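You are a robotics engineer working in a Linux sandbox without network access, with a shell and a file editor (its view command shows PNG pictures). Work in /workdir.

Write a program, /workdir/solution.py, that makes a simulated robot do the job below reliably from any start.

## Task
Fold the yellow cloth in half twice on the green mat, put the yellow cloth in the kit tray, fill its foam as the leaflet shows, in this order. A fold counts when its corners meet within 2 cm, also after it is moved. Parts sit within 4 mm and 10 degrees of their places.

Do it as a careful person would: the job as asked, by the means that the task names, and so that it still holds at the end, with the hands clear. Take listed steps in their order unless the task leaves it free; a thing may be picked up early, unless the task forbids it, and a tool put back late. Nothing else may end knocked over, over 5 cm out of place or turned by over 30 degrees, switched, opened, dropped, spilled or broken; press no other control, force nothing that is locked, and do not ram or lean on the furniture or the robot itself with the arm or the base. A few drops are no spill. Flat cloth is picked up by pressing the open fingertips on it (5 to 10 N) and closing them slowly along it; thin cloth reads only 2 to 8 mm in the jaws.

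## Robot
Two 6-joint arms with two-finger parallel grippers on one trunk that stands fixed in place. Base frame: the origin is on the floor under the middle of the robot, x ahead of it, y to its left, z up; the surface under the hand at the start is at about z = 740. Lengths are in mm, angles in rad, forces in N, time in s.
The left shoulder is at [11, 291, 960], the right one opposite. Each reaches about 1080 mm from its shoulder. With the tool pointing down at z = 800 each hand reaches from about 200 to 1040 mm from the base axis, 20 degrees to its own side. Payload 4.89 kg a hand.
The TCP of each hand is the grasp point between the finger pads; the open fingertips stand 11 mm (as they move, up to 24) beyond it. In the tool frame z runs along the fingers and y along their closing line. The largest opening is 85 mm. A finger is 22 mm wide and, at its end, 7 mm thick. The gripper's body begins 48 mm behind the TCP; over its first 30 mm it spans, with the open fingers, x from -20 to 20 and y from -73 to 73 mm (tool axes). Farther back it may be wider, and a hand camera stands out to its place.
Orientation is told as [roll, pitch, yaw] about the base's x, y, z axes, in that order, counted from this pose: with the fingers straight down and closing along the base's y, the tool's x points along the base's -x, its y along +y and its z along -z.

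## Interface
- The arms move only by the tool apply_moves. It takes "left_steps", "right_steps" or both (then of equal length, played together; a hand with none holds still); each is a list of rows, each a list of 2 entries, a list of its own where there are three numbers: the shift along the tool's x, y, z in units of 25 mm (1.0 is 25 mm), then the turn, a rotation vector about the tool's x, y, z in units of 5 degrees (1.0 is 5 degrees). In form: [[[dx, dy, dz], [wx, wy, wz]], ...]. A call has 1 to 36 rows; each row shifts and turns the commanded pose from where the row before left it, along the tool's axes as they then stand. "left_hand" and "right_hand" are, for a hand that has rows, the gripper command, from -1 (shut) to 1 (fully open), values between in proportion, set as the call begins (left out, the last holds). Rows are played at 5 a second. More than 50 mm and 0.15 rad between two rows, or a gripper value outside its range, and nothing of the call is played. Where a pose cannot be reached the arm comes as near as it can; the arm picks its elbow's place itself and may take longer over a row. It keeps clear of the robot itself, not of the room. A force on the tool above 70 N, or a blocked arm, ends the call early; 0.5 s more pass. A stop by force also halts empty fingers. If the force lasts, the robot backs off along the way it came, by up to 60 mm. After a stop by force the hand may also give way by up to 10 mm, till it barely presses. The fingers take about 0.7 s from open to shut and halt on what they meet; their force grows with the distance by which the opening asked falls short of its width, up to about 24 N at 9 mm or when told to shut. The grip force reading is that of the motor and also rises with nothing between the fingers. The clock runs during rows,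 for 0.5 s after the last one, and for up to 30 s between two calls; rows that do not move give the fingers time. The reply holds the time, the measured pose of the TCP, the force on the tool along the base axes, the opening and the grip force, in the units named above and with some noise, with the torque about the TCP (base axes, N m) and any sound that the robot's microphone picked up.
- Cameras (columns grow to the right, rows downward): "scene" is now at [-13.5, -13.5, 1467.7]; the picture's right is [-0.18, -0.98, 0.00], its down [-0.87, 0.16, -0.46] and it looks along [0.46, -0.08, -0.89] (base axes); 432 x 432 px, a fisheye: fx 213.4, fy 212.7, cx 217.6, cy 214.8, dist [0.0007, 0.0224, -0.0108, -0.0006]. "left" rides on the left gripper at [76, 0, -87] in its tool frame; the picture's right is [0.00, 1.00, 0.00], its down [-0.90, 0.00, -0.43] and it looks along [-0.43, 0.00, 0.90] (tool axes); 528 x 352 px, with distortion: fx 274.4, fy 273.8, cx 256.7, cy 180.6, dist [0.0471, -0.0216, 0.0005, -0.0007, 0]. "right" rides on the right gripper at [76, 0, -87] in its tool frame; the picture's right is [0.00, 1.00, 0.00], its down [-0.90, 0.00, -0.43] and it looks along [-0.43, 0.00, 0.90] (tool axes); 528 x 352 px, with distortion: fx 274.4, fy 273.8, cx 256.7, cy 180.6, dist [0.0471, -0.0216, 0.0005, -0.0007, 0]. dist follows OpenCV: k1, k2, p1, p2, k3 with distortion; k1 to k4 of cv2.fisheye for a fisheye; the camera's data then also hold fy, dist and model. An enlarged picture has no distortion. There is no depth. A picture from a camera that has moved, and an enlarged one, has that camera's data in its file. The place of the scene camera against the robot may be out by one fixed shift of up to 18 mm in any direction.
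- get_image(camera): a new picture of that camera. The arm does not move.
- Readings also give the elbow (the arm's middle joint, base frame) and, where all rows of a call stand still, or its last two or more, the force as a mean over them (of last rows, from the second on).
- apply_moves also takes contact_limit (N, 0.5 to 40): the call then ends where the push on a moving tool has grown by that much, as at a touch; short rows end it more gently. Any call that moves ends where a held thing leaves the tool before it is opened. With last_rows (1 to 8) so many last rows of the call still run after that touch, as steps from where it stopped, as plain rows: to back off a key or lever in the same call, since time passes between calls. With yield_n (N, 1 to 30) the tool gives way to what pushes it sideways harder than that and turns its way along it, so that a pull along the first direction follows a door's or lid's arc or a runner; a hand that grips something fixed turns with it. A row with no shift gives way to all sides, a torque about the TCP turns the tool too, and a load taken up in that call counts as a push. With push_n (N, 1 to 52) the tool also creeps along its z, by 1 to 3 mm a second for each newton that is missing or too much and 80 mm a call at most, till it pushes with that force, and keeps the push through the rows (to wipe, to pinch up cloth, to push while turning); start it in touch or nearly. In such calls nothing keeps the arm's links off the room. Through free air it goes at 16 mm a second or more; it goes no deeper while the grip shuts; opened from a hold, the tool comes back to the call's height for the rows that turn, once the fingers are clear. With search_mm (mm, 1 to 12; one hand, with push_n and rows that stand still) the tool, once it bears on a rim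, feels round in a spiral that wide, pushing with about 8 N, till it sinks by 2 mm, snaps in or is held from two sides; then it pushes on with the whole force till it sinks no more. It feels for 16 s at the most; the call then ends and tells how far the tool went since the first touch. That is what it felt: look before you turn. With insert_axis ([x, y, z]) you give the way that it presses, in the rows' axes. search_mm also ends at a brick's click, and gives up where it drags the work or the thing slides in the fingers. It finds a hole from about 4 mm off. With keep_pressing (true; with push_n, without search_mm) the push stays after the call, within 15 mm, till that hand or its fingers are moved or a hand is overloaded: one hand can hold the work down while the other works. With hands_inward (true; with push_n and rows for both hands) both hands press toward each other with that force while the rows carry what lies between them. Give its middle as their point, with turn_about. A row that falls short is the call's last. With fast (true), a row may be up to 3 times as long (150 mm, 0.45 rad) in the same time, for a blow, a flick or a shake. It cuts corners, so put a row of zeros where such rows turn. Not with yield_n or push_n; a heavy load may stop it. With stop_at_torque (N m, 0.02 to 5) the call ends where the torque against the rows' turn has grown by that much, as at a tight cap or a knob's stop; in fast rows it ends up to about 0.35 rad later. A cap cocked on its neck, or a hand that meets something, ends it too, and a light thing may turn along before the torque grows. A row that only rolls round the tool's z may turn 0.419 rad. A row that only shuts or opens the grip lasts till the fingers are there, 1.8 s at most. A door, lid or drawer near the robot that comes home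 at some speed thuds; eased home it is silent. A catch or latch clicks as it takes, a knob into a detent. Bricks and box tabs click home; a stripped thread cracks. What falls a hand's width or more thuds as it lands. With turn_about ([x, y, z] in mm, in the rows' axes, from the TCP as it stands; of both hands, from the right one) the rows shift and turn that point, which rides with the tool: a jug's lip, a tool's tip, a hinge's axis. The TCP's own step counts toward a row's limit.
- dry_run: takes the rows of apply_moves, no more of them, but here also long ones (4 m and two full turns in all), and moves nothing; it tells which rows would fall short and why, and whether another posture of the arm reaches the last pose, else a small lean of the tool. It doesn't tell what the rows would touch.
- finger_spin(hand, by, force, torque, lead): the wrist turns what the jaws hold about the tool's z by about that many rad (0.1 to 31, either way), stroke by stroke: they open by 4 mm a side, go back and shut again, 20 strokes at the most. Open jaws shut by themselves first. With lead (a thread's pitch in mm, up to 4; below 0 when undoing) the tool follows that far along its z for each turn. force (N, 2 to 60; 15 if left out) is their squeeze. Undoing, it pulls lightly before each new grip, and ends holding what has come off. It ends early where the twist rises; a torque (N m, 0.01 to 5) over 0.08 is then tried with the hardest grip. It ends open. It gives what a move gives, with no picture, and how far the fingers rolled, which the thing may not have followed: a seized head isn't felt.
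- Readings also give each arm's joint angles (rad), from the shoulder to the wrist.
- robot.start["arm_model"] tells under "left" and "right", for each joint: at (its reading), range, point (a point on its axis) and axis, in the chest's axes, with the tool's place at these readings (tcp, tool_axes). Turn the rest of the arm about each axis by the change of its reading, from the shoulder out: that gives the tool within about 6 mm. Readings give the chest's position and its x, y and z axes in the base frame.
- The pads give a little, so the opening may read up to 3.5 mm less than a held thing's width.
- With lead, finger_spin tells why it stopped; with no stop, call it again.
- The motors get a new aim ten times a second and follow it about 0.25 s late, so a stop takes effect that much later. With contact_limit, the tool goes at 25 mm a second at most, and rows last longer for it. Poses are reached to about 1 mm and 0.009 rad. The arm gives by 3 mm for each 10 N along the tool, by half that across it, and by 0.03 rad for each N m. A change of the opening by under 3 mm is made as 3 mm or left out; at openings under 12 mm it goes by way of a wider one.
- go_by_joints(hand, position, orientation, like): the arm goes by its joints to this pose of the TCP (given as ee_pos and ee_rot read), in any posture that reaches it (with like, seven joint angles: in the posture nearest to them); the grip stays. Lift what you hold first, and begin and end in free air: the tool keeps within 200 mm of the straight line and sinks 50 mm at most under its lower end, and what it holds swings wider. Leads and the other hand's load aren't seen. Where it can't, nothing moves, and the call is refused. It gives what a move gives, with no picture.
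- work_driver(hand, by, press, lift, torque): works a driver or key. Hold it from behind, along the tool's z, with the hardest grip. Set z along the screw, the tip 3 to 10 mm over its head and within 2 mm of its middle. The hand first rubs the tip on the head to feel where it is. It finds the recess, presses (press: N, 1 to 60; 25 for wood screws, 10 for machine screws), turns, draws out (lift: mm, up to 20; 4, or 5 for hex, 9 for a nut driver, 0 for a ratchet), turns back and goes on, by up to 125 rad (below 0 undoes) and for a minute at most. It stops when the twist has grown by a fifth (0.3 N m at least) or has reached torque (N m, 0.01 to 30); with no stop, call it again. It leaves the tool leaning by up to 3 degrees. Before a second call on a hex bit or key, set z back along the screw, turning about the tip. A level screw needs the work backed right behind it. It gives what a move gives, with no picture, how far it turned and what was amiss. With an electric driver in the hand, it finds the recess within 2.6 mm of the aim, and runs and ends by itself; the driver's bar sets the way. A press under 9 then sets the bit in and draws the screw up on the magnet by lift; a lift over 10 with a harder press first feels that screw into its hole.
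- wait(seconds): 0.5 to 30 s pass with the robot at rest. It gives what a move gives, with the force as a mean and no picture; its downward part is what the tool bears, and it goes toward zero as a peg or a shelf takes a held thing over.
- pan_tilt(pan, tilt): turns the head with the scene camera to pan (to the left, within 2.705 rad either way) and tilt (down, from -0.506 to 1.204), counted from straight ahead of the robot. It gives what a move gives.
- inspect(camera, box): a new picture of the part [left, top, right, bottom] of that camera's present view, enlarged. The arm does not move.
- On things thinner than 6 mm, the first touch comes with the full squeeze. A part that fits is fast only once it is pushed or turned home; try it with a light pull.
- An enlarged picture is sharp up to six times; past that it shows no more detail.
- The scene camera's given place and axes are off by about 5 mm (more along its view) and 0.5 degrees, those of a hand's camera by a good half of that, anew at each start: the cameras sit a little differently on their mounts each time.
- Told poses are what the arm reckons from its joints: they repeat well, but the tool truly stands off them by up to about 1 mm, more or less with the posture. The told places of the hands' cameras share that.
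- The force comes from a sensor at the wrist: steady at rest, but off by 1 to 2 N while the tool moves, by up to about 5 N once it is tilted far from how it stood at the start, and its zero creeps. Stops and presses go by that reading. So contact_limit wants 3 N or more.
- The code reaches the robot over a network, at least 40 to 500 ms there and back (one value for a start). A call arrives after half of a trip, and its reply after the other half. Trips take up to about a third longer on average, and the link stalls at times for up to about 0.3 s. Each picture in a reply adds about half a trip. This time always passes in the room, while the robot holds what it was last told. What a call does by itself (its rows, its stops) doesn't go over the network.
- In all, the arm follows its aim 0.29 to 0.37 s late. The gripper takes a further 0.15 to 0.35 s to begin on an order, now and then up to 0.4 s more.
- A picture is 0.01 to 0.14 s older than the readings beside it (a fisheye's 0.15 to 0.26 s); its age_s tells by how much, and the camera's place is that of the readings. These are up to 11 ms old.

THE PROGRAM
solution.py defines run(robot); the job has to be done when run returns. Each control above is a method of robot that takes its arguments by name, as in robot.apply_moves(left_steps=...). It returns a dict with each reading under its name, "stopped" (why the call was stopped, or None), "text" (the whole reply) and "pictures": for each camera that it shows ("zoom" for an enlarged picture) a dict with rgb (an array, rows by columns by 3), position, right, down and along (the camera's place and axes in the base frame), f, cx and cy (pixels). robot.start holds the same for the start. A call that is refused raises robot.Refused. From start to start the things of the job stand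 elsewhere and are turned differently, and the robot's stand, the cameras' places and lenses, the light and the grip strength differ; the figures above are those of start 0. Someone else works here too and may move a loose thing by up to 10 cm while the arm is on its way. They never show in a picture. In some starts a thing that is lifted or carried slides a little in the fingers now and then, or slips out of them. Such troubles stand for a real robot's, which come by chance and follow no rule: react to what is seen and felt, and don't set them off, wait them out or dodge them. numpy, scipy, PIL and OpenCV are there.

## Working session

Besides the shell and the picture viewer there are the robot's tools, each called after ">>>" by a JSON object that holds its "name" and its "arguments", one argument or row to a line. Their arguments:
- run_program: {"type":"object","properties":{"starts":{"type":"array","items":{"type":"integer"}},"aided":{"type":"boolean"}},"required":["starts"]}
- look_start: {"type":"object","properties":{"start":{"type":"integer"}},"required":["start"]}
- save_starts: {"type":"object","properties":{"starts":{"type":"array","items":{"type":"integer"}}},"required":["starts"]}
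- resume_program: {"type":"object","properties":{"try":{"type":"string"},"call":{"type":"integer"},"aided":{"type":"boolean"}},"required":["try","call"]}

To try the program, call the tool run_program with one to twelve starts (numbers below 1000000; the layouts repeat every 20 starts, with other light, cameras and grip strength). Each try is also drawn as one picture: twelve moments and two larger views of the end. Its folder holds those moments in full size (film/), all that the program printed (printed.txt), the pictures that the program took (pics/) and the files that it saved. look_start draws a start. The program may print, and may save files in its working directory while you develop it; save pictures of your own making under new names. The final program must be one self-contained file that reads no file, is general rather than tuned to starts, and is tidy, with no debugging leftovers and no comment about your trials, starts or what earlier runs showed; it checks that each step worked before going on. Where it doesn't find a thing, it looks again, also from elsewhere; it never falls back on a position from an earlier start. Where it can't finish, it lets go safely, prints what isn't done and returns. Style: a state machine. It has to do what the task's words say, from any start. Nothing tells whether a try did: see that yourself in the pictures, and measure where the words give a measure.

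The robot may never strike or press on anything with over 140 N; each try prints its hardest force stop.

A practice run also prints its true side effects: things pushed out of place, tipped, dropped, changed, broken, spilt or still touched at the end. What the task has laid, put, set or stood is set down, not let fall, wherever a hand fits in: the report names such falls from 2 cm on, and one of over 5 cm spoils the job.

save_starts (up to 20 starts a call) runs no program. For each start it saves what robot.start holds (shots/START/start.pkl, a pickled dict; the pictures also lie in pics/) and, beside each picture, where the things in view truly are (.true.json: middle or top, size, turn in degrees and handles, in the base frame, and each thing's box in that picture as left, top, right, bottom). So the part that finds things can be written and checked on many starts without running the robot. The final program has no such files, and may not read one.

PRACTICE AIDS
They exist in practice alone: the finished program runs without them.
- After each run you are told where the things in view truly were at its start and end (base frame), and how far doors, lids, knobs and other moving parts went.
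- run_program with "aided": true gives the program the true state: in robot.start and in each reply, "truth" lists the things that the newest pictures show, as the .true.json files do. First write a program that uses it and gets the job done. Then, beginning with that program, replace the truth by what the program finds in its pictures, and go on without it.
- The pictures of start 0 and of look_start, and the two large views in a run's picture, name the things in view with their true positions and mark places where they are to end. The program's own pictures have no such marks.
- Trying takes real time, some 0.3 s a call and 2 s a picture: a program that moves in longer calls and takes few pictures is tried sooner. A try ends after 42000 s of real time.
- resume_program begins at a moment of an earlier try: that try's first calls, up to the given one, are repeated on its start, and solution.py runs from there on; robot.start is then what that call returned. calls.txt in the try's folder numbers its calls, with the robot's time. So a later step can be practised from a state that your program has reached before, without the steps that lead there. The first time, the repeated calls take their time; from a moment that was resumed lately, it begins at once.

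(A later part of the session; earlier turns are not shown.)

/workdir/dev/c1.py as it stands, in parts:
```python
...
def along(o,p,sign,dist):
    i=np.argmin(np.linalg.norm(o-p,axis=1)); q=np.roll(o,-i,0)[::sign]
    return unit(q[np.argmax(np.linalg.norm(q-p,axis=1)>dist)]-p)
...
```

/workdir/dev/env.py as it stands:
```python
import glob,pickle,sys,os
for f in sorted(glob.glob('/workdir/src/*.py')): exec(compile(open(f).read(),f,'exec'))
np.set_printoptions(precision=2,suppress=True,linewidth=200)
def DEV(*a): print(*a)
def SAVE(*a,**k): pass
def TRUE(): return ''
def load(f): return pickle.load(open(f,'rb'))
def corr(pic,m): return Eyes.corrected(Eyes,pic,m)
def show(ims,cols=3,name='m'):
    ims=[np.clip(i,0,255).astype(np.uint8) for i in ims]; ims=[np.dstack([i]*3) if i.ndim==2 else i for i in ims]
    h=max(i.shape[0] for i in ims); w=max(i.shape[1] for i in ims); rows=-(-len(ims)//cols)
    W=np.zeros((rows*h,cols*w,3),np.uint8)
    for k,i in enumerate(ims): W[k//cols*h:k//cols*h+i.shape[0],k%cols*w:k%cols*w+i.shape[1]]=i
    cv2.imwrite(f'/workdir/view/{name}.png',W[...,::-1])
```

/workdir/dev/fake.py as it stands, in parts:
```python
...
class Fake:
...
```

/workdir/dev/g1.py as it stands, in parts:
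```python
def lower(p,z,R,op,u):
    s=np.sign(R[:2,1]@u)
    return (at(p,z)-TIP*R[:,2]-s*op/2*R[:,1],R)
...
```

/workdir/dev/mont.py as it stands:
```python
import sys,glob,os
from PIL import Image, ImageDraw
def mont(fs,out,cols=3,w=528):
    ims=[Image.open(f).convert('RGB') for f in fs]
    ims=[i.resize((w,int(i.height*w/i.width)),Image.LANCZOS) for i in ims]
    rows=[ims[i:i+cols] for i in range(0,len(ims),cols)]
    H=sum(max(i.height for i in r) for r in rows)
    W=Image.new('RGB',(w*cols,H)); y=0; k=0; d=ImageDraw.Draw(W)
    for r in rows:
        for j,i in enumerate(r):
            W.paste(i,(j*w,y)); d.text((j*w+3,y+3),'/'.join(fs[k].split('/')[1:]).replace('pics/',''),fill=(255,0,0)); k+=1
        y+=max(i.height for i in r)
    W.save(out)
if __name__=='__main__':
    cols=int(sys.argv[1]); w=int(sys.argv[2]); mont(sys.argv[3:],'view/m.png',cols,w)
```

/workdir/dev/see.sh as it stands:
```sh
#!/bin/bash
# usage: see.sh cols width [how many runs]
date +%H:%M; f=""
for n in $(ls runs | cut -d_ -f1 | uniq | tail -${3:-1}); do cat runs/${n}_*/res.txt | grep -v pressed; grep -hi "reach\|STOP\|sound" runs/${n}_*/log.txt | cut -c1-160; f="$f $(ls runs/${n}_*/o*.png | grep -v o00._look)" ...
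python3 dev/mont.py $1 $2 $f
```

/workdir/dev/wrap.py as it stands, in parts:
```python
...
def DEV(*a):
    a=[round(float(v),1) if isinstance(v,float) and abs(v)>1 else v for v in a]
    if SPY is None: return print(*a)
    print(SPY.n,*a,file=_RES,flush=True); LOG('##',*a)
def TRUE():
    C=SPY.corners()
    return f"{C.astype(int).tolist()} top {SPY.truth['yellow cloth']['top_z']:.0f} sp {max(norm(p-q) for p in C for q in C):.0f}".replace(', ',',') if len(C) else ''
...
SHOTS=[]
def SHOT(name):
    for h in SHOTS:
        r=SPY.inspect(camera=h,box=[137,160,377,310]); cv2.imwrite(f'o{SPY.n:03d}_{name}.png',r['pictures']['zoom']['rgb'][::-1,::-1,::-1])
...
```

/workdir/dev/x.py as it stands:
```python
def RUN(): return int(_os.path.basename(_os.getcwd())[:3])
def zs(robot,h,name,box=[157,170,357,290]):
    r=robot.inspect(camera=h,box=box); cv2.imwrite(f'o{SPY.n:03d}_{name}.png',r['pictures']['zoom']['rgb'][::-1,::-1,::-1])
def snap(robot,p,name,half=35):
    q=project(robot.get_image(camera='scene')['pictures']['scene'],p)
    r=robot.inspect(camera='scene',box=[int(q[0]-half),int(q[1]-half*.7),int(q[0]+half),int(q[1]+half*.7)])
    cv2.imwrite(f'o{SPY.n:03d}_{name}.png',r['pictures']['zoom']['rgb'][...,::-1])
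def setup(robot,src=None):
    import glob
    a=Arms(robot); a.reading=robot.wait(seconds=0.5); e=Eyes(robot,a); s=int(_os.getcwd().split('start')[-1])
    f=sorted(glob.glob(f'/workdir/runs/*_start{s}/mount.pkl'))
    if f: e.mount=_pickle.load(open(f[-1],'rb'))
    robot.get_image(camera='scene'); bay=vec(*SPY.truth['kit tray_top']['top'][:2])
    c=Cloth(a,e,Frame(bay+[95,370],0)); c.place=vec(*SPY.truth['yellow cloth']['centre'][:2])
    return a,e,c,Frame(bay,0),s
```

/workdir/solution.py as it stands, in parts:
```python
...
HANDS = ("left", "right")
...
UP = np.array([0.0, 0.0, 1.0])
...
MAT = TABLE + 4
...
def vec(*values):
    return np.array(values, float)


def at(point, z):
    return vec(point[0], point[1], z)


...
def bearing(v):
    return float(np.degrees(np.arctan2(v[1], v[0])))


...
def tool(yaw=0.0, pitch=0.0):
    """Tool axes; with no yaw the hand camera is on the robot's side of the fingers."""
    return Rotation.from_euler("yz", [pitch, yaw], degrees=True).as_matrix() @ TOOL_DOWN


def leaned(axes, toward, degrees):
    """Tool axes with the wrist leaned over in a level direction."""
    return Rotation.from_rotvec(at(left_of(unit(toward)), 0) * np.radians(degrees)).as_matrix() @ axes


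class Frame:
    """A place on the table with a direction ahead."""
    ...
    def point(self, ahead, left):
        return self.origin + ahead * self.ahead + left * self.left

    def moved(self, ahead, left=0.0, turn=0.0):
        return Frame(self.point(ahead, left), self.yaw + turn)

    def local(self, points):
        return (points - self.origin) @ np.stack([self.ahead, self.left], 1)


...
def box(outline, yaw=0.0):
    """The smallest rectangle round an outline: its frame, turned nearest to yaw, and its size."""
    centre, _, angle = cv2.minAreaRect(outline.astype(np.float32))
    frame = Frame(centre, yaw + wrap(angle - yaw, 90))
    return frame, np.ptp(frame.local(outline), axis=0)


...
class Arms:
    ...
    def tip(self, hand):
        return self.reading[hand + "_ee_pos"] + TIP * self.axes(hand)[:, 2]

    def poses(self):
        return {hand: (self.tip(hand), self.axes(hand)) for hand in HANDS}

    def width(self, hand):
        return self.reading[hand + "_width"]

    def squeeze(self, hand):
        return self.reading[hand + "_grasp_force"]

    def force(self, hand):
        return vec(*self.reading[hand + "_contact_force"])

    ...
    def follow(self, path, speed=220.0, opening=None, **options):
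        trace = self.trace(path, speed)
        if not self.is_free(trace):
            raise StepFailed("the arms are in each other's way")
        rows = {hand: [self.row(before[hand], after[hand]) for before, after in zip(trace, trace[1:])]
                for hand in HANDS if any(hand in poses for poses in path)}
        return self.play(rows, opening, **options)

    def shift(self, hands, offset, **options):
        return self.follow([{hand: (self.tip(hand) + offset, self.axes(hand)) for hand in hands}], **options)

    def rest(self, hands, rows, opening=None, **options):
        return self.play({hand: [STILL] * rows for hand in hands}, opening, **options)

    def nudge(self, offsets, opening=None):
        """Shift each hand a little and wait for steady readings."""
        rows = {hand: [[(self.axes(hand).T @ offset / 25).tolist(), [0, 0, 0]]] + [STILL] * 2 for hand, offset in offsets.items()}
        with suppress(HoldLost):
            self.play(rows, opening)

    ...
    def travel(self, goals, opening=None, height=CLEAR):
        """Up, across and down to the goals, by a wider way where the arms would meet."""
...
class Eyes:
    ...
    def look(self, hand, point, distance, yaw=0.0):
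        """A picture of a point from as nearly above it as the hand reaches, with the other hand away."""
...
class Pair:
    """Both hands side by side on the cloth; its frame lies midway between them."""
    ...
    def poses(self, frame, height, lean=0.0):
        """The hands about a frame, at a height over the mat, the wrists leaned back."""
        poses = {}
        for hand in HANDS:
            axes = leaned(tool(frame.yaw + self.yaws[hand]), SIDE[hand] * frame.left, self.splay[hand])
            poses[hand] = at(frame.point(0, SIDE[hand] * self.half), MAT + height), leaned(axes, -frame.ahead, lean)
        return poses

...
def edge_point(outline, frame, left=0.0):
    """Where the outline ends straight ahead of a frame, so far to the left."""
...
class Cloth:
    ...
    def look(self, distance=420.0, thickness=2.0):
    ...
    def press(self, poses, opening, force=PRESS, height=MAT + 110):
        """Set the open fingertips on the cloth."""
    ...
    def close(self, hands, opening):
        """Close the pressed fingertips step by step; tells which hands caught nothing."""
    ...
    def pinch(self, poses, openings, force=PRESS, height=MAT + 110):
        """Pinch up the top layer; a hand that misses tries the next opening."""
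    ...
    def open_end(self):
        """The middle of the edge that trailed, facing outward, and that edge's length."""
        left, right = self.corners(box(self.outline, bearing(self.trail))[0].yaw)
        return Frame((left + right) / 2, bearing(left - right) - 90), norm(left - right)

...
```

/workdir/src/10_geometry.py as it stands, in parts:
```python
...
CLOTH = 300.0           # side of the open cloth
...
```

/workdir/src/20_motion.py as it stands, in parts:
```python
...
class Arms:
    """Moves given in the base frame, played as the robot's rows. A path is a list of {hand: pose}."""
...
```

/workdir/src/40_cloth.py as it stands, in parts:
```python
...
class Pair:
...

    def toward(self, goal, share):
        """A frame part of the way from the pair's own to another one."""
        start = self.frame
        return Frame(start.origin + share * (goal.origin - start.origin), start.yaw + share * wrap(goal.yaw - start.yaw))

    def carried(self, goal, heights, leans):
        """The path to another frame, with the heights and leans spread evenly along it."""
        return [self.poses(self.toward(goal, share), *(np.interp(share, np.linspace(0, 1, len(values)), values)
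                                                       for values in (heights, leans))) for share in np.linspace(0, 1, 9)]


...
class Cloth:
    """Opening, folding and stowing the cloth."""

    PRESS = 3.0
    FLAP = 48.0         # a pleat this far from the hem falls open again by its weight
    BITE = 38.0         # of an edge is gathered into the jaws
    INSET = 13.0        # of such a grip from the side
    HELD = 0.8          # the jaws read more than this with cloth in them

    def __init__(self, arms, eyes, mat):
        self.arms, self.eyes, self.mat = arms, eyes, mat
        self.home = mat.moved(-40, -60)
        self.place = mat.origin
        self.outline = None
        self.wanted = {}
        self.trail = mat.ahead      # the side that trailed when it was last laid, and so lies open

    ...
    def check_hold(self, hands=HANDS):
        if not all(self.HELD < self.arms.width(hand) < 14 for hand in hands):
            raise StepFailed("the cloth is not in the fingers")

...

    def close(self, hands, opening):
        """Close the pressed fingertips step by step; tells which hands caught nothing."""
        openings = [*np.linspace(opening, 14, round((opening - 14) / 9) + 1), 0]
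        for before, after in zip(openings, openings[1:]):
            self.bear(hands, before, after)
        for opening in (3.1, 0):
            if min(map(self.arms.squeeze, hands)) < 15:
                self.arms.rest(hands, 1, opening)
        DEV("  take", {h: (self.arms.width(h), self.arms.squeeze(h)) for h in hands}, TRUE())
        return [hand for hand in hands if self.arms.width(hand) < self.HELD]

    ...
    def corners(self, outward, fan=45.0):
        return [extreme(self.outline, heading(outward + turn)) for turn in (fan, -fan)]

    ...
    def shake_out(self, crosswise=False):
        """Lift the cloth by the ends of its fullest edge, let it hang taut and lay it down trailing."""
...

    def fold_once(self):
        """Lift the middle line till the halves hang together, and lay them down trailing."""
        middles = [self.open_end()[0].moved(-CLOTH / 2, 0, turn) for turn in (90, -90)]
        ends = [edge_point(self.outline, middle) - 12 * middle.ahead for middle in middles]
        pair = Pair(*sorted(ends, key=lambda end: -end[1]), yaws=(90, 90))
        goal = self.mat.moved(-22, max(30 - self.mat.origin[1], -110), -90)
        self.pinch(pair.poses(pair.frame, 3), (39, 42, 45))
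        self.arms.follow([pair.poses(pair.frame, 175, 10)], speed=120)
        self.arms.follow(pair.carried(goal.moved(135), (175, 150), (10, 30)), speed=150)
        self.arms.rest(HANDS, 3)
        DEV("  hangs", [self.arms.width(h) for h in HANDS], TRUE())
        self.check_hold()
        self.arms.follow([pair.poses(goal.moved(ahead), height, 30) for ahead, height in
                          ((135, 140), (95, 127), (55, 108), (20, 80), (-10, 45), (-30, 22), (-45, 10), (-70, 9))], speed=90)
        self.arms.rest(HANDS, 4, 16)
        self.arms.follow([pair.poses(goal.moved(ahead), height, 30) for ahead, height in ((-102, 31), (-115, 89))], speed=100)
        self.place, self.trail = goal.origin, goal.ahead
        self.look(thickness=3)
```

View /workdir/view/m.png

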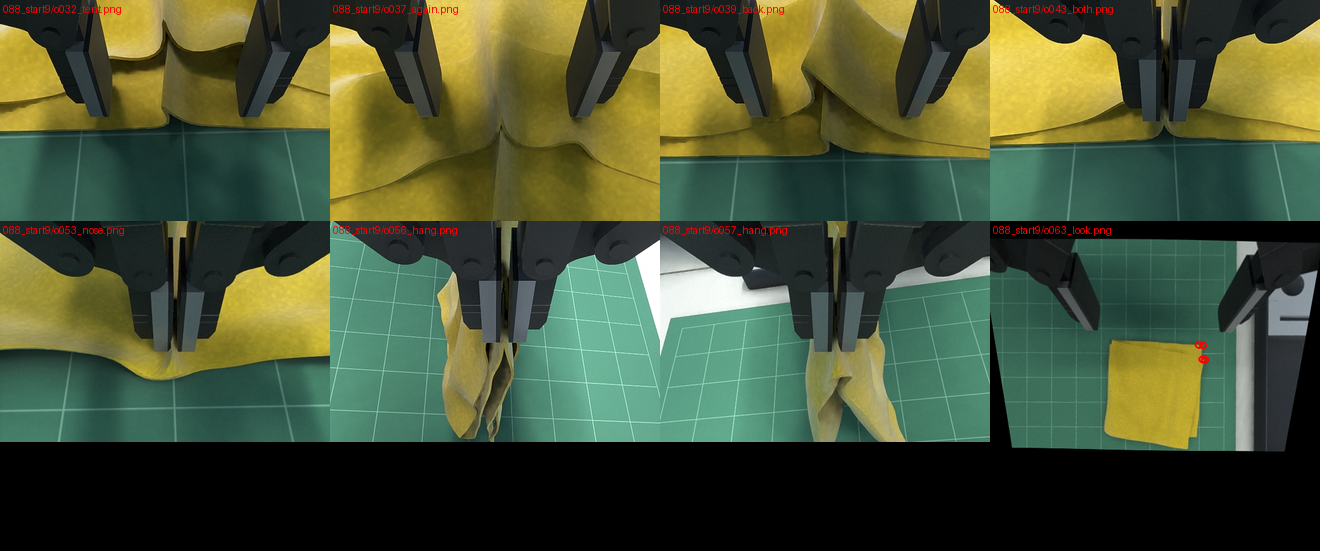

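```bash
cd /workdir
cat > dev/r1.py <<'E'
def run(robot):
    a,e,c,bay,s=setup(robot); R=['right']; L=['left']
    def S(n,h='right'): zs(robot,h,n,[117,130,397,350])
    c.trail=vec(0,-1); c.look(thickness=3)
    middle=c.open_end()[0]; out=middle.ahead
    hems,fold=edge_point(c.outline,middle),edge_point(c.outline,middle.moved(0,0,180))
    ax=tool(middle.yaw+180)
    def P(inset,z=3.5,lean=0): return {'right':(at(hems-inset*out,MAT+z),leaned(ax,out,lean))}
    a.travel(a.PARK)
    c.press(P(14),39,4); a.nudge({'right':at(-26*out,0)}); c.close(R,39); a.rest(R,1,39)
    pair=Pair(fold+22*out,hems-7*out,splay=(2,0))
    a.shift(R,20*UP); a.follow([P(7,30)])
    c.pinch(pair.poses(pair.frame,2.5),(40,42,44),6.5); S('inner'); S('nose','left')
    a.follow([pair.poses(pair.frame,20,0),pair.poses(pair.frame,175,10)],speed=100); a.rest(HANDS,3); DEV('hangs',[a.width(h) for h in HANDS],a.tip('right'),TRUE()); S('hang'); S('hang','left')
    goal=pair.frame.moved(-50)
    a.follow([pair.poses(goal.moved(ahead), height, 30) for ahead, height in ((135,150),(135, 140), (95, 127), (55, 108), (20, 80), (-10, 45), (-30, 22), (-45, 12), (-70, 11))], speed=90)
    DEV('laid',TRUE()); S('laid')
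    a.rest(HANDS,1,20); S('open'); a.follow([pair.poses(goal.moved(ahead), height, 30) for ahead, height in ((-90,45),)]); S('off'); S('off','left'); c.place=goal.origin; c.look(260,8)
E
cat src/*.py dev/x.py dev/r1.py dev/wrap.py > solution.py
```

```text
(no output)
```

>>> {"name": "resume_program", "arguments": {
  "try": "080_start9",
  "call": 75,
  "aided": true
}}

```text
start 9: the program ran to its end; ended at 255 s after 48 calls; force stops 0; side effects: none; picture: runs/089_start9/film.png
truly, at the start (base frame, mm): yellow cloth middle [674.0, 271.0, 758.0], its own corners [[657.0, 314.0, 748.0], [591.0, 285.0, 745.0], [753.0, 163.0, 745.0], [802.0, 311.0, 745.0]], 33% lying open; green mat top [675.0, 180.0, 744.0], turned 90.0 degrees; kit tray top [580.0, -190.0, 744.0], turned -90.0 degrees; blue spray bottle middle [605.0, -358.0, 789.0], turned -51.0 degrees; red primer bottle middle [350.0, -285.0, 774.0], turned 3.0 degrees; green wax tube middle [674.0, -349.0, 780.0], turned 54.0 degrees; pocket squeegee middle [509.0, -345.0, 789.0], turned -90.0 degrees; felt block middle [663.0, -451.0, 770.0], turned -61.0 degrees; cleaning kit leaflet middle [897.0, -355.0, 873.0], turned -91.0 degrees; kit tray middle [630.0, -190.0, 755.0], turned -90.0 degrees
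truly, at the end (base frame, mm): yellow cloth middle [596.0, 77.0, 751.0], its own corners [[666.0, 1.0, 746.0], [667.0, 3.0, 745.0], [625.0, 9.0, 745.0], [664.0, 12.0, 749.0]], 27% lying open; green mat top [675.0, 180.0, 744.0], turned 90.0 degrees; kit tray top [580.0, -190.0, 744.0], turned -90.0 degrees; blue spray bottle middle [605.0, -358.0, 789.0], turned -51.0 degrees; red primer bottle middle [350.0, -285.0, 774.0], turned 3.0 degrees; green wax tube middle [674.0, -349.0, 780.0], turned 54.0 degrees; pocket squeegee middle [509.0, -345.0, 789.0], turned -90.0 degrees; felt block middle [663.0, -451.0, 770.0], turned -61.0 degrees; kit tray middle [630.0, -190.0, 755.0], turned -90.0 degrees; cleaning kit leaflet middle [897.0, -355.0, 873.0], turned -91.0 degrees
```

```bash
cd /workdir && dev/see.sh 5 300
```

```text
14:14
5 look 43927 [303. 152.] -0.3992767333984375 [[803,6,745],[506,6,752],[502,10,752],[797,4,746]] top 754 sp 301
17   take {'right': (2.4, 28.5)} [[803,6,747],[508,8,754],[527,3,750],[769,4,747]] top 760 sp 295
32   take {'left': (1.9, 29.1), 'right': (2.4, 29.1)} [[786,6,746],[519,9,753],[528,10,747],[762,5,747]] top 777 sp 267
36 hangs [1.9, 2.4] [652.5   9.5 915.1] [[671,4,782],[643,9,782],[643,7,794],[671,14,788]] top 933 sp 31
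39 laid [[665,1,746],[666,3,745],[625,9,745],[663,12,749]] top 772 sp 41
48 look 21638 [152. 149.] -1.2 [[666,1,746],[667,3,745],[625,9,745],[664,12,749]] top 765 sp 42
```

View /workdir/view/m.png

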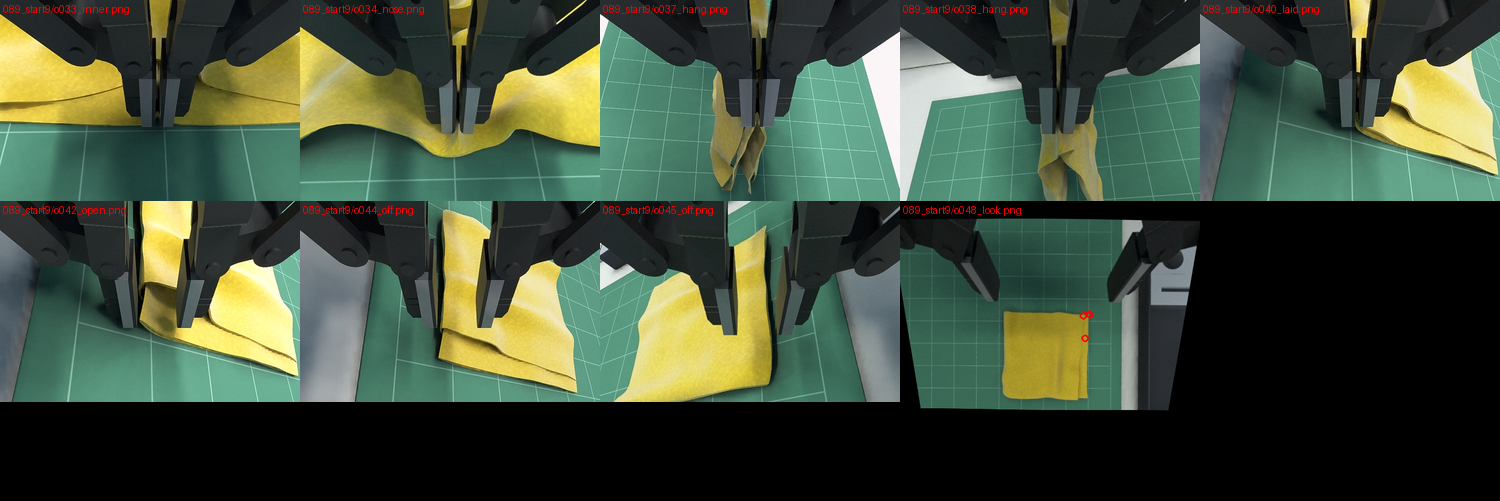

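```bash
cd /workdir
cat >> src/40_cloth.py <<'E'
    def fold_twice(self):
        """Lift the strip by its middle line. A pinch takes one layer only, so at the open edge the top one is slid aside."""
        middle = self.open_end()[0]
        hems, fold = edge_point(self.outline, middle), edge_point(self.outline, middle.moved(0, 0, 180))
        out = middle.ahead
        self.arms.travel(self.arms.PARK)
        self.press({"right": (at(hems - 14 * out, MAT + 3.5), tool(middle.yaw + 180))}, 39, 4)
        self.arms.nudge({"right": at(-26 * out, 0)})
        self.close(["right"], 39)
        self.arms.rest(["right"], 1, 39)
        self.arms.shift(["right"], at(5 * out, 25))
        self.arms.shift(["right"], at(28 * out, 0))
        pair = Pair(fold + 22 * out, hems - 7 * out, splay=(2, 0))
        self.pinch(pair.poses(pair.frame, 2.5), (40, 42, 44), 6.5)
        self.arms.follow([pair.poses(pair.frame, 20), pair.poses(pair.frame, 175, 10)], speed=100)
        self.lay_square(pair)

    def lay_square(self, pair):
        goal = Frame((self.mat.origin[0] - 130, pair.frame.origin[1]), self.mat.yaw)
        self.arms.follow(pair.carried(goal.moved(235), (175, 145), (10, 30)), speed=150)
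        self.arms.rest(HANDS, 3)
        DEV("  hangs", [self.arms.width(h) for h in HANDS], self.arms.tip("right"), TRUE())
        self.check_hold()
        self.arms.follow([pair.poses(goal.moved(ahead), height, lean) for ahead, height, lean in
                          ((230, 137, 30), (180, 128, 30), (140, 118, 30), (100, 106, 30), (75, 92, 30), (43, 60, 30),
                           (23, 25, 25), (12, 10, 15), (0, 8, 10))], speed=90)
        DEV("  laid", TRUE())
        self.arms.rest(HANDS, 1, 20)
        self.arms.follow([pair.poses(goal.moved(-10), 60, 10)], speed=100)
        self.place, self.trail = goal.point(60, 0), goal.ahead
        self.look(300, 8)

    def stow(self, bay):
        """Scoop the folded cloth up by its second fold and draw it over the foam into the tray."""
        frame = box(self.outline, bearing(-self.trail))[0]
        left, right = (frame.local(corner)[1] for corner in self.corners(frame.yaw, 60)[::-1])
        pair = Pair(edge_point(self.outline, frame, left + 20), edge_point(self.outline, frame, right - 14), (3, 0))
        opening = 32
        poses = {hand: (tip + opening / 2 * axes[:, 1] * np.sign(axes[2, 1]), axes)
                 for hand, (tip, axes) in pair.poses(pair.frame.moved(-10), 5.5, 35).items()}
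        self.arms.travel({hand: (tip + 30 * UP, axes) for hand, (tip, axes) in poses.items()}, opening, MAT + 110)
        self.arms.follow([poses], speed=60)
        self.arms.shift(HANDS, at(15 * pair.frame.ahead, 0), speed=25)
        SHOT("in")
        self.shut(HANDS)
        SHOT("shut")
        DEV("  shut", [self.arms.width(h) for h in HANDS], TRUE())
        self.check_hold()
        lift = pair.poses(pair.frame.moved(30), 50, 30)
        pair.frame, pair.splay = pair.frame.moved(80), {"left": 16, "right": -13}
        self.arms.follow([lift, *pair.carried(bay.moved(160), (170, 195, 195, 180), (15, 30))], speed=120)
        self.arms.rest(HANDS, 3)
        DEV("  hangs", [self.arms.width(h) for h in HANDS], self.arms.tip("right"), TRUE())
        self.arms.follow([pair.poses(bay.moved(ahead), height, lean) for ahead, height, lean in
                          ((160, 163, 30), (115, 154, 30), (75, 143, 30), (40, 128, 30), (10, 108, 25), (-25, 70, 20),
                           (-45, 30, 15), (-53, 10, 12), (-63, 8, 10))], speed=70)
        DEV("  laid", [self.arms.force(h) for h in HANDS], TRUE())
        self.arms.rest(HANDS, 1, 18)
        self.arms.shift(HANDS, at(-8 * bay.ahead, 50), speed=60)
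        self.place, self.trail = bay.origin, bay.ahead
        self.look(300, 8)


E
python3 - <<'E'
s=open('src/40_cloth.py').read()
s=s.replace('''        for opening in (3.1, 0):
            if min(map(self.arms.squeeze, hands)) < 15:
                self.arms.rest(hands, 1, opening)
''','''        self.tighten(hands)
''')
s=s.replace('''    def close(self''','''    def tighten(self, hands):
        """Jaws that have halted on loose cloth squeeze fully only on a new order."""
        slack = [hand for hand in hands if self.arms.squeeze(hand) < 15]
        if slack:
            self.arms.rest(slack, 1, 3.1)
            self.arms.rest(slack, 1, 0)

    def shut(self, hands):
        self.arms.rest(hands, 1, 0)
        self.tighten(hands)

    def close(self''')
open('src/40_cloth.py','w').write(s)
E
cat > dev/r2.py <<'E'
def run(robot):
    a,e,c,bay,s=setup(robot); SHOTS[:]=HANDS
    c.lay_square(Pair(a.tip('left')[:2],a.tip('right')[:2],splay=(2,0))); c.stow(bay)
E
cat src/*.py dev/x.py dev/r2.py dev/wrap.py > solution.py
```

```text
(no output)
```

>>> {"name": "resume_program", "arguments": {
  "try": "089_start9",
  "call": 111,
  "aided": true
}}

```text
start 9: the program ran to its end; ended at 293 s after 26 calls; force stops 0; side effects: none; picture: runs/090_start9/film.png
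truly, at the start (base frame, mm): yellow cloth middle [674.0, 271.0, 758.0], its own corners [[657.0, 314.0, 748.0], [591.0, 285.0, 745.0], [753.0, 163.0, 745.0], [802.0, 311.0, 745.0]], 33% lying open; green mat top [675.0, 180.0, 744.0], turned 90.0 degrees; kit tray top [580.0, -190.0, 744.0], turned -90.0 degrees; blue spray bottle middle [605.0, -358.0, 789.0], turned -51.0 degrees; red primer bottle middle [350.0, -285.0, 774.0], turned 3.0 degrees; green wax tube middle [674.0, -349.0, 780.0], turned 54.0 degrees; pocket squeegee middle [509.0, -345.0, 789.0], turned -90.0 degrees; felt block middle [663.0, -451.0, 770.0], turned -61.0 degrees; cleaning kit leaflet middle [897.0, -355.0, 873.0], turned -91.0 degrees; kit tray middle [630.0, -190.0, 755.0], turned -90.0 degrees
truly, at the end (base frame, mm): yellow cloth middle [578.0, -192.0, 749.0], its own corners [[644.0, -274.0, 751.0], [642.0, -270.0, 745.0], [619.0, -269.0, 745.0], [647.0, -255.0, 751.0]], 26% lying open; kit tray top [580.0, -190.0, 744.0], turned -90.0 degrees; blue spray bottle middle [605.0, -358.0, 789.0], turned -51.0 degrees; red primer bottle middle [350.0, -285.0, 774.0], turned 3.0 degrees; green wax tube middle [674.0, -349.0, 780.0], turned 54.0 degrees; pocket squeegee middle [509.0, -345.0, 789.0], turned -90.0 degrees; felt block middle [663.0, -451.0, 770.0], turned -61.0 degrees; kit tray middle [630.0, -190.0, 755.0], turned -90.0 degrees; cleaning kit leaflet middle [897.0, -355.0, 873.0], turned -91.0 degrees
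```

```bash
cd /workdir && sed -n '109,113p' runs/089_start9/calls.txt | cut -c1-100; sed -i 's/o00._look/o00[0-5]_look/' dev/see.sh; dev/see.sh 6 260
```

```text
109 232.0 s inspect
110 235.3 s apply_moves
111 236.9 s apply_moves
112 237.3 s inspect
113 237.8 s inspect
14:23
4   hangs [1.9, 2.4] [780.    9.9 890. ] [[804,3,761],[772,9,756],[773,8,766],[803,16,766]] top 907 sp 33
5   laid [[675,0,749],[677,1,745],[666,0,745],[673,10,751]] top 771 sp 14
10 look 21991 [154. 150.] -0.5208511352539062 [[676,0,749],[677,1,745],[666,0,745],[673,9,752]] top 764 sp 13
18   shut [1.9, 2.9] [[676,0,749],[677,1,745],[666,0,745],[674,9,752]] top 766 sp 14
20   hangs [1.7, 2.9] [ 740.  -245.8  924.9] [[761,-261,785],[732,-256,783],[732,-251,789],[758,-241,788]] top 932 sp 31
21   laid [array([1.2, 0.4, 4.4]), array([1.8, 1.8, 6.8])] [[646,-273,751],[644,-269,745],[621,-268,745],[648,-254,750]] top 766 sp 31
26 look 22050 [156. 154.] -4.4 [[644,-274,751],[642,-270,745],[619,-269,745],[647,-255,751]] top 771 sp 32
```

View /workdir/view/m.png

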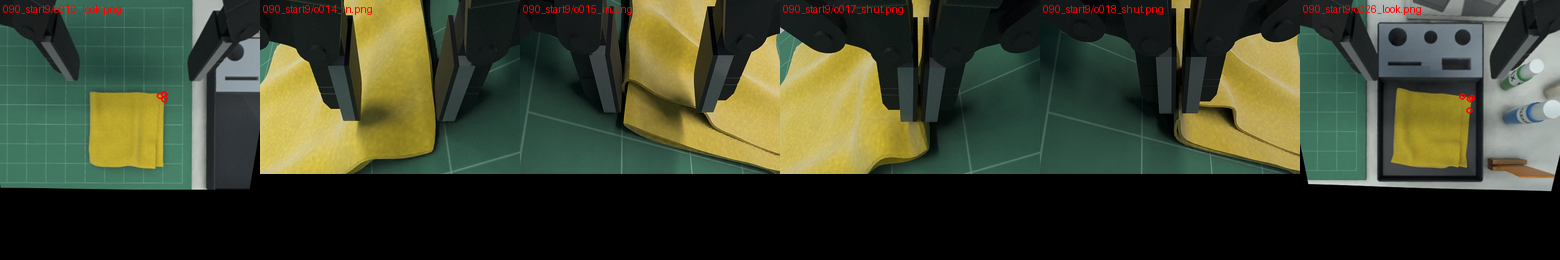

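```bash
cd /workdir
python3 - <<'E'
s=open('src/40_cloth.py').read()
a=s.index('    def fold_once(')
s=s[:a]+'''    def lay_folded(self, pair, goal):
        """Lift the pinched line till both halves hang together, lay them down trailing and leave the fold at the goal."""
        self.arms.follow([pair.poses(pair.frame, 20), pair.poses(pair.frame, 175, 10)], speed=110)
        self.arms.follow(pair.carried(goal.moved(235), (175, 147), (10, 30)), speed=150)
        self.arms.rest(HANDS, 2)
        DEV("  hangs", [self.arms.width(h) for h in HANDS], self.arms.tip("right"), TRUE())
        self.check_hold()
        self.arms.follow(pair.along(goal, ((230, 137, 30), (180, 128, 30), (140, 118, 30), (100, 106, 30), (75, 92, 30),
                                           (45, 60, 30), (27, 25, 28), (16, 10, 25), (0, 8, 22))), speed=90)
        self.arms.rest(HANDS, 1, 20)
        self.arms.follow([pair.poses(goal.moved(-28), 60, 22)], speed=100)
        self.place, self.trail = goal.point(60, 0), goal.ahead

    def fold_once(self):
        middles = [self.open_end()[0].moved(-CLOTH / 2, 0, turn) for turn in (90, -90)]
        ends = [edge_point(self.outline, middle) - 12 * middle.ahead for middle in middles]
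        pair = Pair(*sorted(ends, key=lambda end: -end[1]), yaws=(90, 90))
        self.pinch(pair.poses(pair.frame, 2), (39, 42, 45), 5)
        self.lay_folded(pair, Frame((self.mat.origin[0] - 42, max(self.mat.origin[1] + 20, 185)), self.mat.yaw - 90))
        self.look(thickness=3)

    def fold_twice(self):
        """A pinch takes one layer only, so at the open edge the top one is creased and slid aside to bare the lower."""
        middle = self.open_end()[0]
        hems, fold = edge_point(self.outline, middle), edge_point(self.outline, middle.moved(0, 0, 180))
        out, axes = middle.ahead, tool(middle.yaw + 180)
        self.arms.travel(self.arms.PARK)
        self.press({"right": (at(hems - 14 * out, MAT + 3), axes)}, 39, 4)
        self.arms.nudge({"right": at(-26 * out, 0)})
        self.close(["right"], 39)
        self.arms.rest(["right"], 1, 39)
        self.arms.follow([{"right": (at(hems - inset * out, MAT + 30), axes)} for inset in (38, 7)])
        pair = Pair(fold + 22 * out, hems - 7 * out, splay=(2, 0))
        self.pinch(pair.poses(pair.frame, 2), (40, 42, 44), 6.5)
        SHOT("inner")
        self.lay_folded(pair, Frame((self.mat.origin[0] - 145, max(self.mat.origin[1] - 120, 20)), self.mat.yaw))
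        self.look(300, 8)

    def stow(self, bay):
        """Scoop the folded cloth up by its second fold and draw it over the foam into the tray."""
        frame = box(self.outline, bearing(-self.trail))[0]
        right, left = (frame.local(corner)[1] for corner in self.corners(frame.yaw, 60))
        pair = Pair(edge_point(self.outline, frame, left + 19), edge_point(self.outline, frame, right - 14), (9, -5))
        opening = 32
        poses = {hand: (tip + opening / 2 * axes[:, 1] * np.sign(axes[2, 1]), axes)
                 for hand, (tip, axes) in pair.poses(pair.frame.moved(-10), 6.2, 35).items()}
        self.arms.travel({hand: (tip + 30 * UP, axes) for hand, (tip, axes) in poses.items()}, opening, MAT + 110)
        self.arms.follow([poses], speed=60)
        self.arms.shift(HANDS, at(15 * pair.frame.ahead, 0), speed=25)
        self.shut(HANDS)
        SHOT("shut")
        DEV("  shut", [self.arms.width(h) for h in HANDS], TRUE())
        self.check_hold()
        lift = pair.poses(pair.frame.moved(30), 50, 30)
        pair.frame = pair.frame.moved(80)
        self.arms.follow([lift, *pair.carried(bay.moved(170), (170, 195, 195, 178), (20, 40))], speed=120)
        self.arms.rest(HANDS, 2)
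        DEV("  hangs", [self.arms.width(h) for h in HANDS], self.arms.tip("right"), TRUE())
        self.arms.follow(pair.along(bay, ((170, 163, 40), (130, 153, 40), (98, 138, 38), (65, 108, 35), (0, 50, 25),
                                          (-35, 24, 12), (-50, 9, 4), (-64, 8, 0))), speed=70)
        DEV("  laid", [self.arms.force(h) for h in HANDS], TRUE())
        self.arms.rest(HANDS, 1, 18)
        self.arms.shift(HANDS, 50 * UP, speed=60)
        self.place, self.trail = bay.origin, bay.ahead
        self.look(300, 8)


'''
s=s.replace('''    def toward(self, goal''','''    def along(self, frame, stations):
        """The path through stations (ahead of a frame, height, lean)."""
        return [self.poses(frame.moved(ahead), height, lean) for ahead, height, lean in stations]

    def toward(self, goal''')
s=s.replace("self.home = mat.moved(-40, -60)","self.home = Frame((min(mat.origin[0] - 40, 710), max(mat.origin[1] - 75, 20)), mat.yaw)")
s=s.replace("PRESS = 3.0","PRESS = 3.5").replace("    BITE = 38.0         # of an edge is gathered into the jaws\n","").replace("# of such a grip from the side","# of a pinch from the side")
open('src/40_cloth.py','w').write(s)
E
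cat > /tmp/t.py <<'E'
exec(open('/workdir/dev/env.py').read()); exec(open('/workdir/dev/fake.py').read())
def DEV(*a): pass
def SHOT(n): pass
def rect(c,sx,sy):
    t=np.linspace(-.5,.5,200); o=np.ones(200)/2
    return np.concatenate([np.c_[t,o],np.c_[o,-t],np.c_[-t,-o],np.c_[-o,t]])*[sx,sy]+c
for mx,my in product((675,775),(80,180)):
    print(mx,my)
    r=Fake(); a=Arms(r); a.travel(a.PARK); c=Cloth(a,None,Frame((mx,my),0)); c.look=lambda *x,**k:a.travel(a.PARK)
    try:
        for tr in (1,-1):
            c.place=c.home.origin; c.outline=rect(c.place,260,302); c.trail=vec(tr,0); c.shake_out(); c.look()
            c.outline=rect(c.place,260,302); c.trail=vec(tr,0); c.fold_once()
        c.outline=rect(c.place,303,152); c.fold_twice(); c.outline=rect(c.place,153,151); c.stow(Frame((mx-95,my-370),0))
    except StepFailed as e:
        import traceback; print(traceback.format_exc()[-600:])
E
python3 /tmp/t.py
```

```text
675 80
675 180
775 80
ickness=3)
    ~~~~~~~~~^^^^^^^^^^^^^
  File "/tmp/t.py", line 9, in <lambda>
    r=Fake(); a=Arms(r); a.travel(a.PARK); c=Cloth(a,None,Frame((mx,my),0)); c.look=lambda *x,**k:a.travel(a.PARK)
                                                                                                  ~~~~~~~~^^^^^^^^
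  File "/workdir/src/20_motion.py", line 182, in travel
    self.follow(path, opening=opening)
    ~~~~~~~~~~~^^^^^^^^^^^^^^^^^^^^^^^
  File "/workdir/src/20_motion.py", line 150, in follow
    raise StepFailed("the arms are in each other's way")
StepFailed: the arms are in each other's way

775 180
   REACH {'right'} [594.   236.99 826.25] ['fold_once:253', 'lay_folded:245', 'follow:153']
ickness=3)
    ~~~~~~~~~^^^^^^^^^^^^^
  File "/tmp/t.py", line 9, in <lambda>
    r=Fake(); a=Arms(r); a.travel(a.PARK); c=Cloth(a,None,Frame((mx,my),0)); c.look=lambda *x,**k:a.travel(a.PARK)
                                                                                                  ~~~~~~~~^^^^^^^^
  File "/workdir/src/20_motion.py", line 182, in travel
    self.follow(path, opening=opening)
    ~~~~~~~~~~~^^^^^^^^^^^^^^^^^^^^^^^
  File "/workdir/src/20_motion.py", line 150, in follow
    raise StepFailed("the arms are in each other's way")
StepFailed: the arms are in each other's way
```

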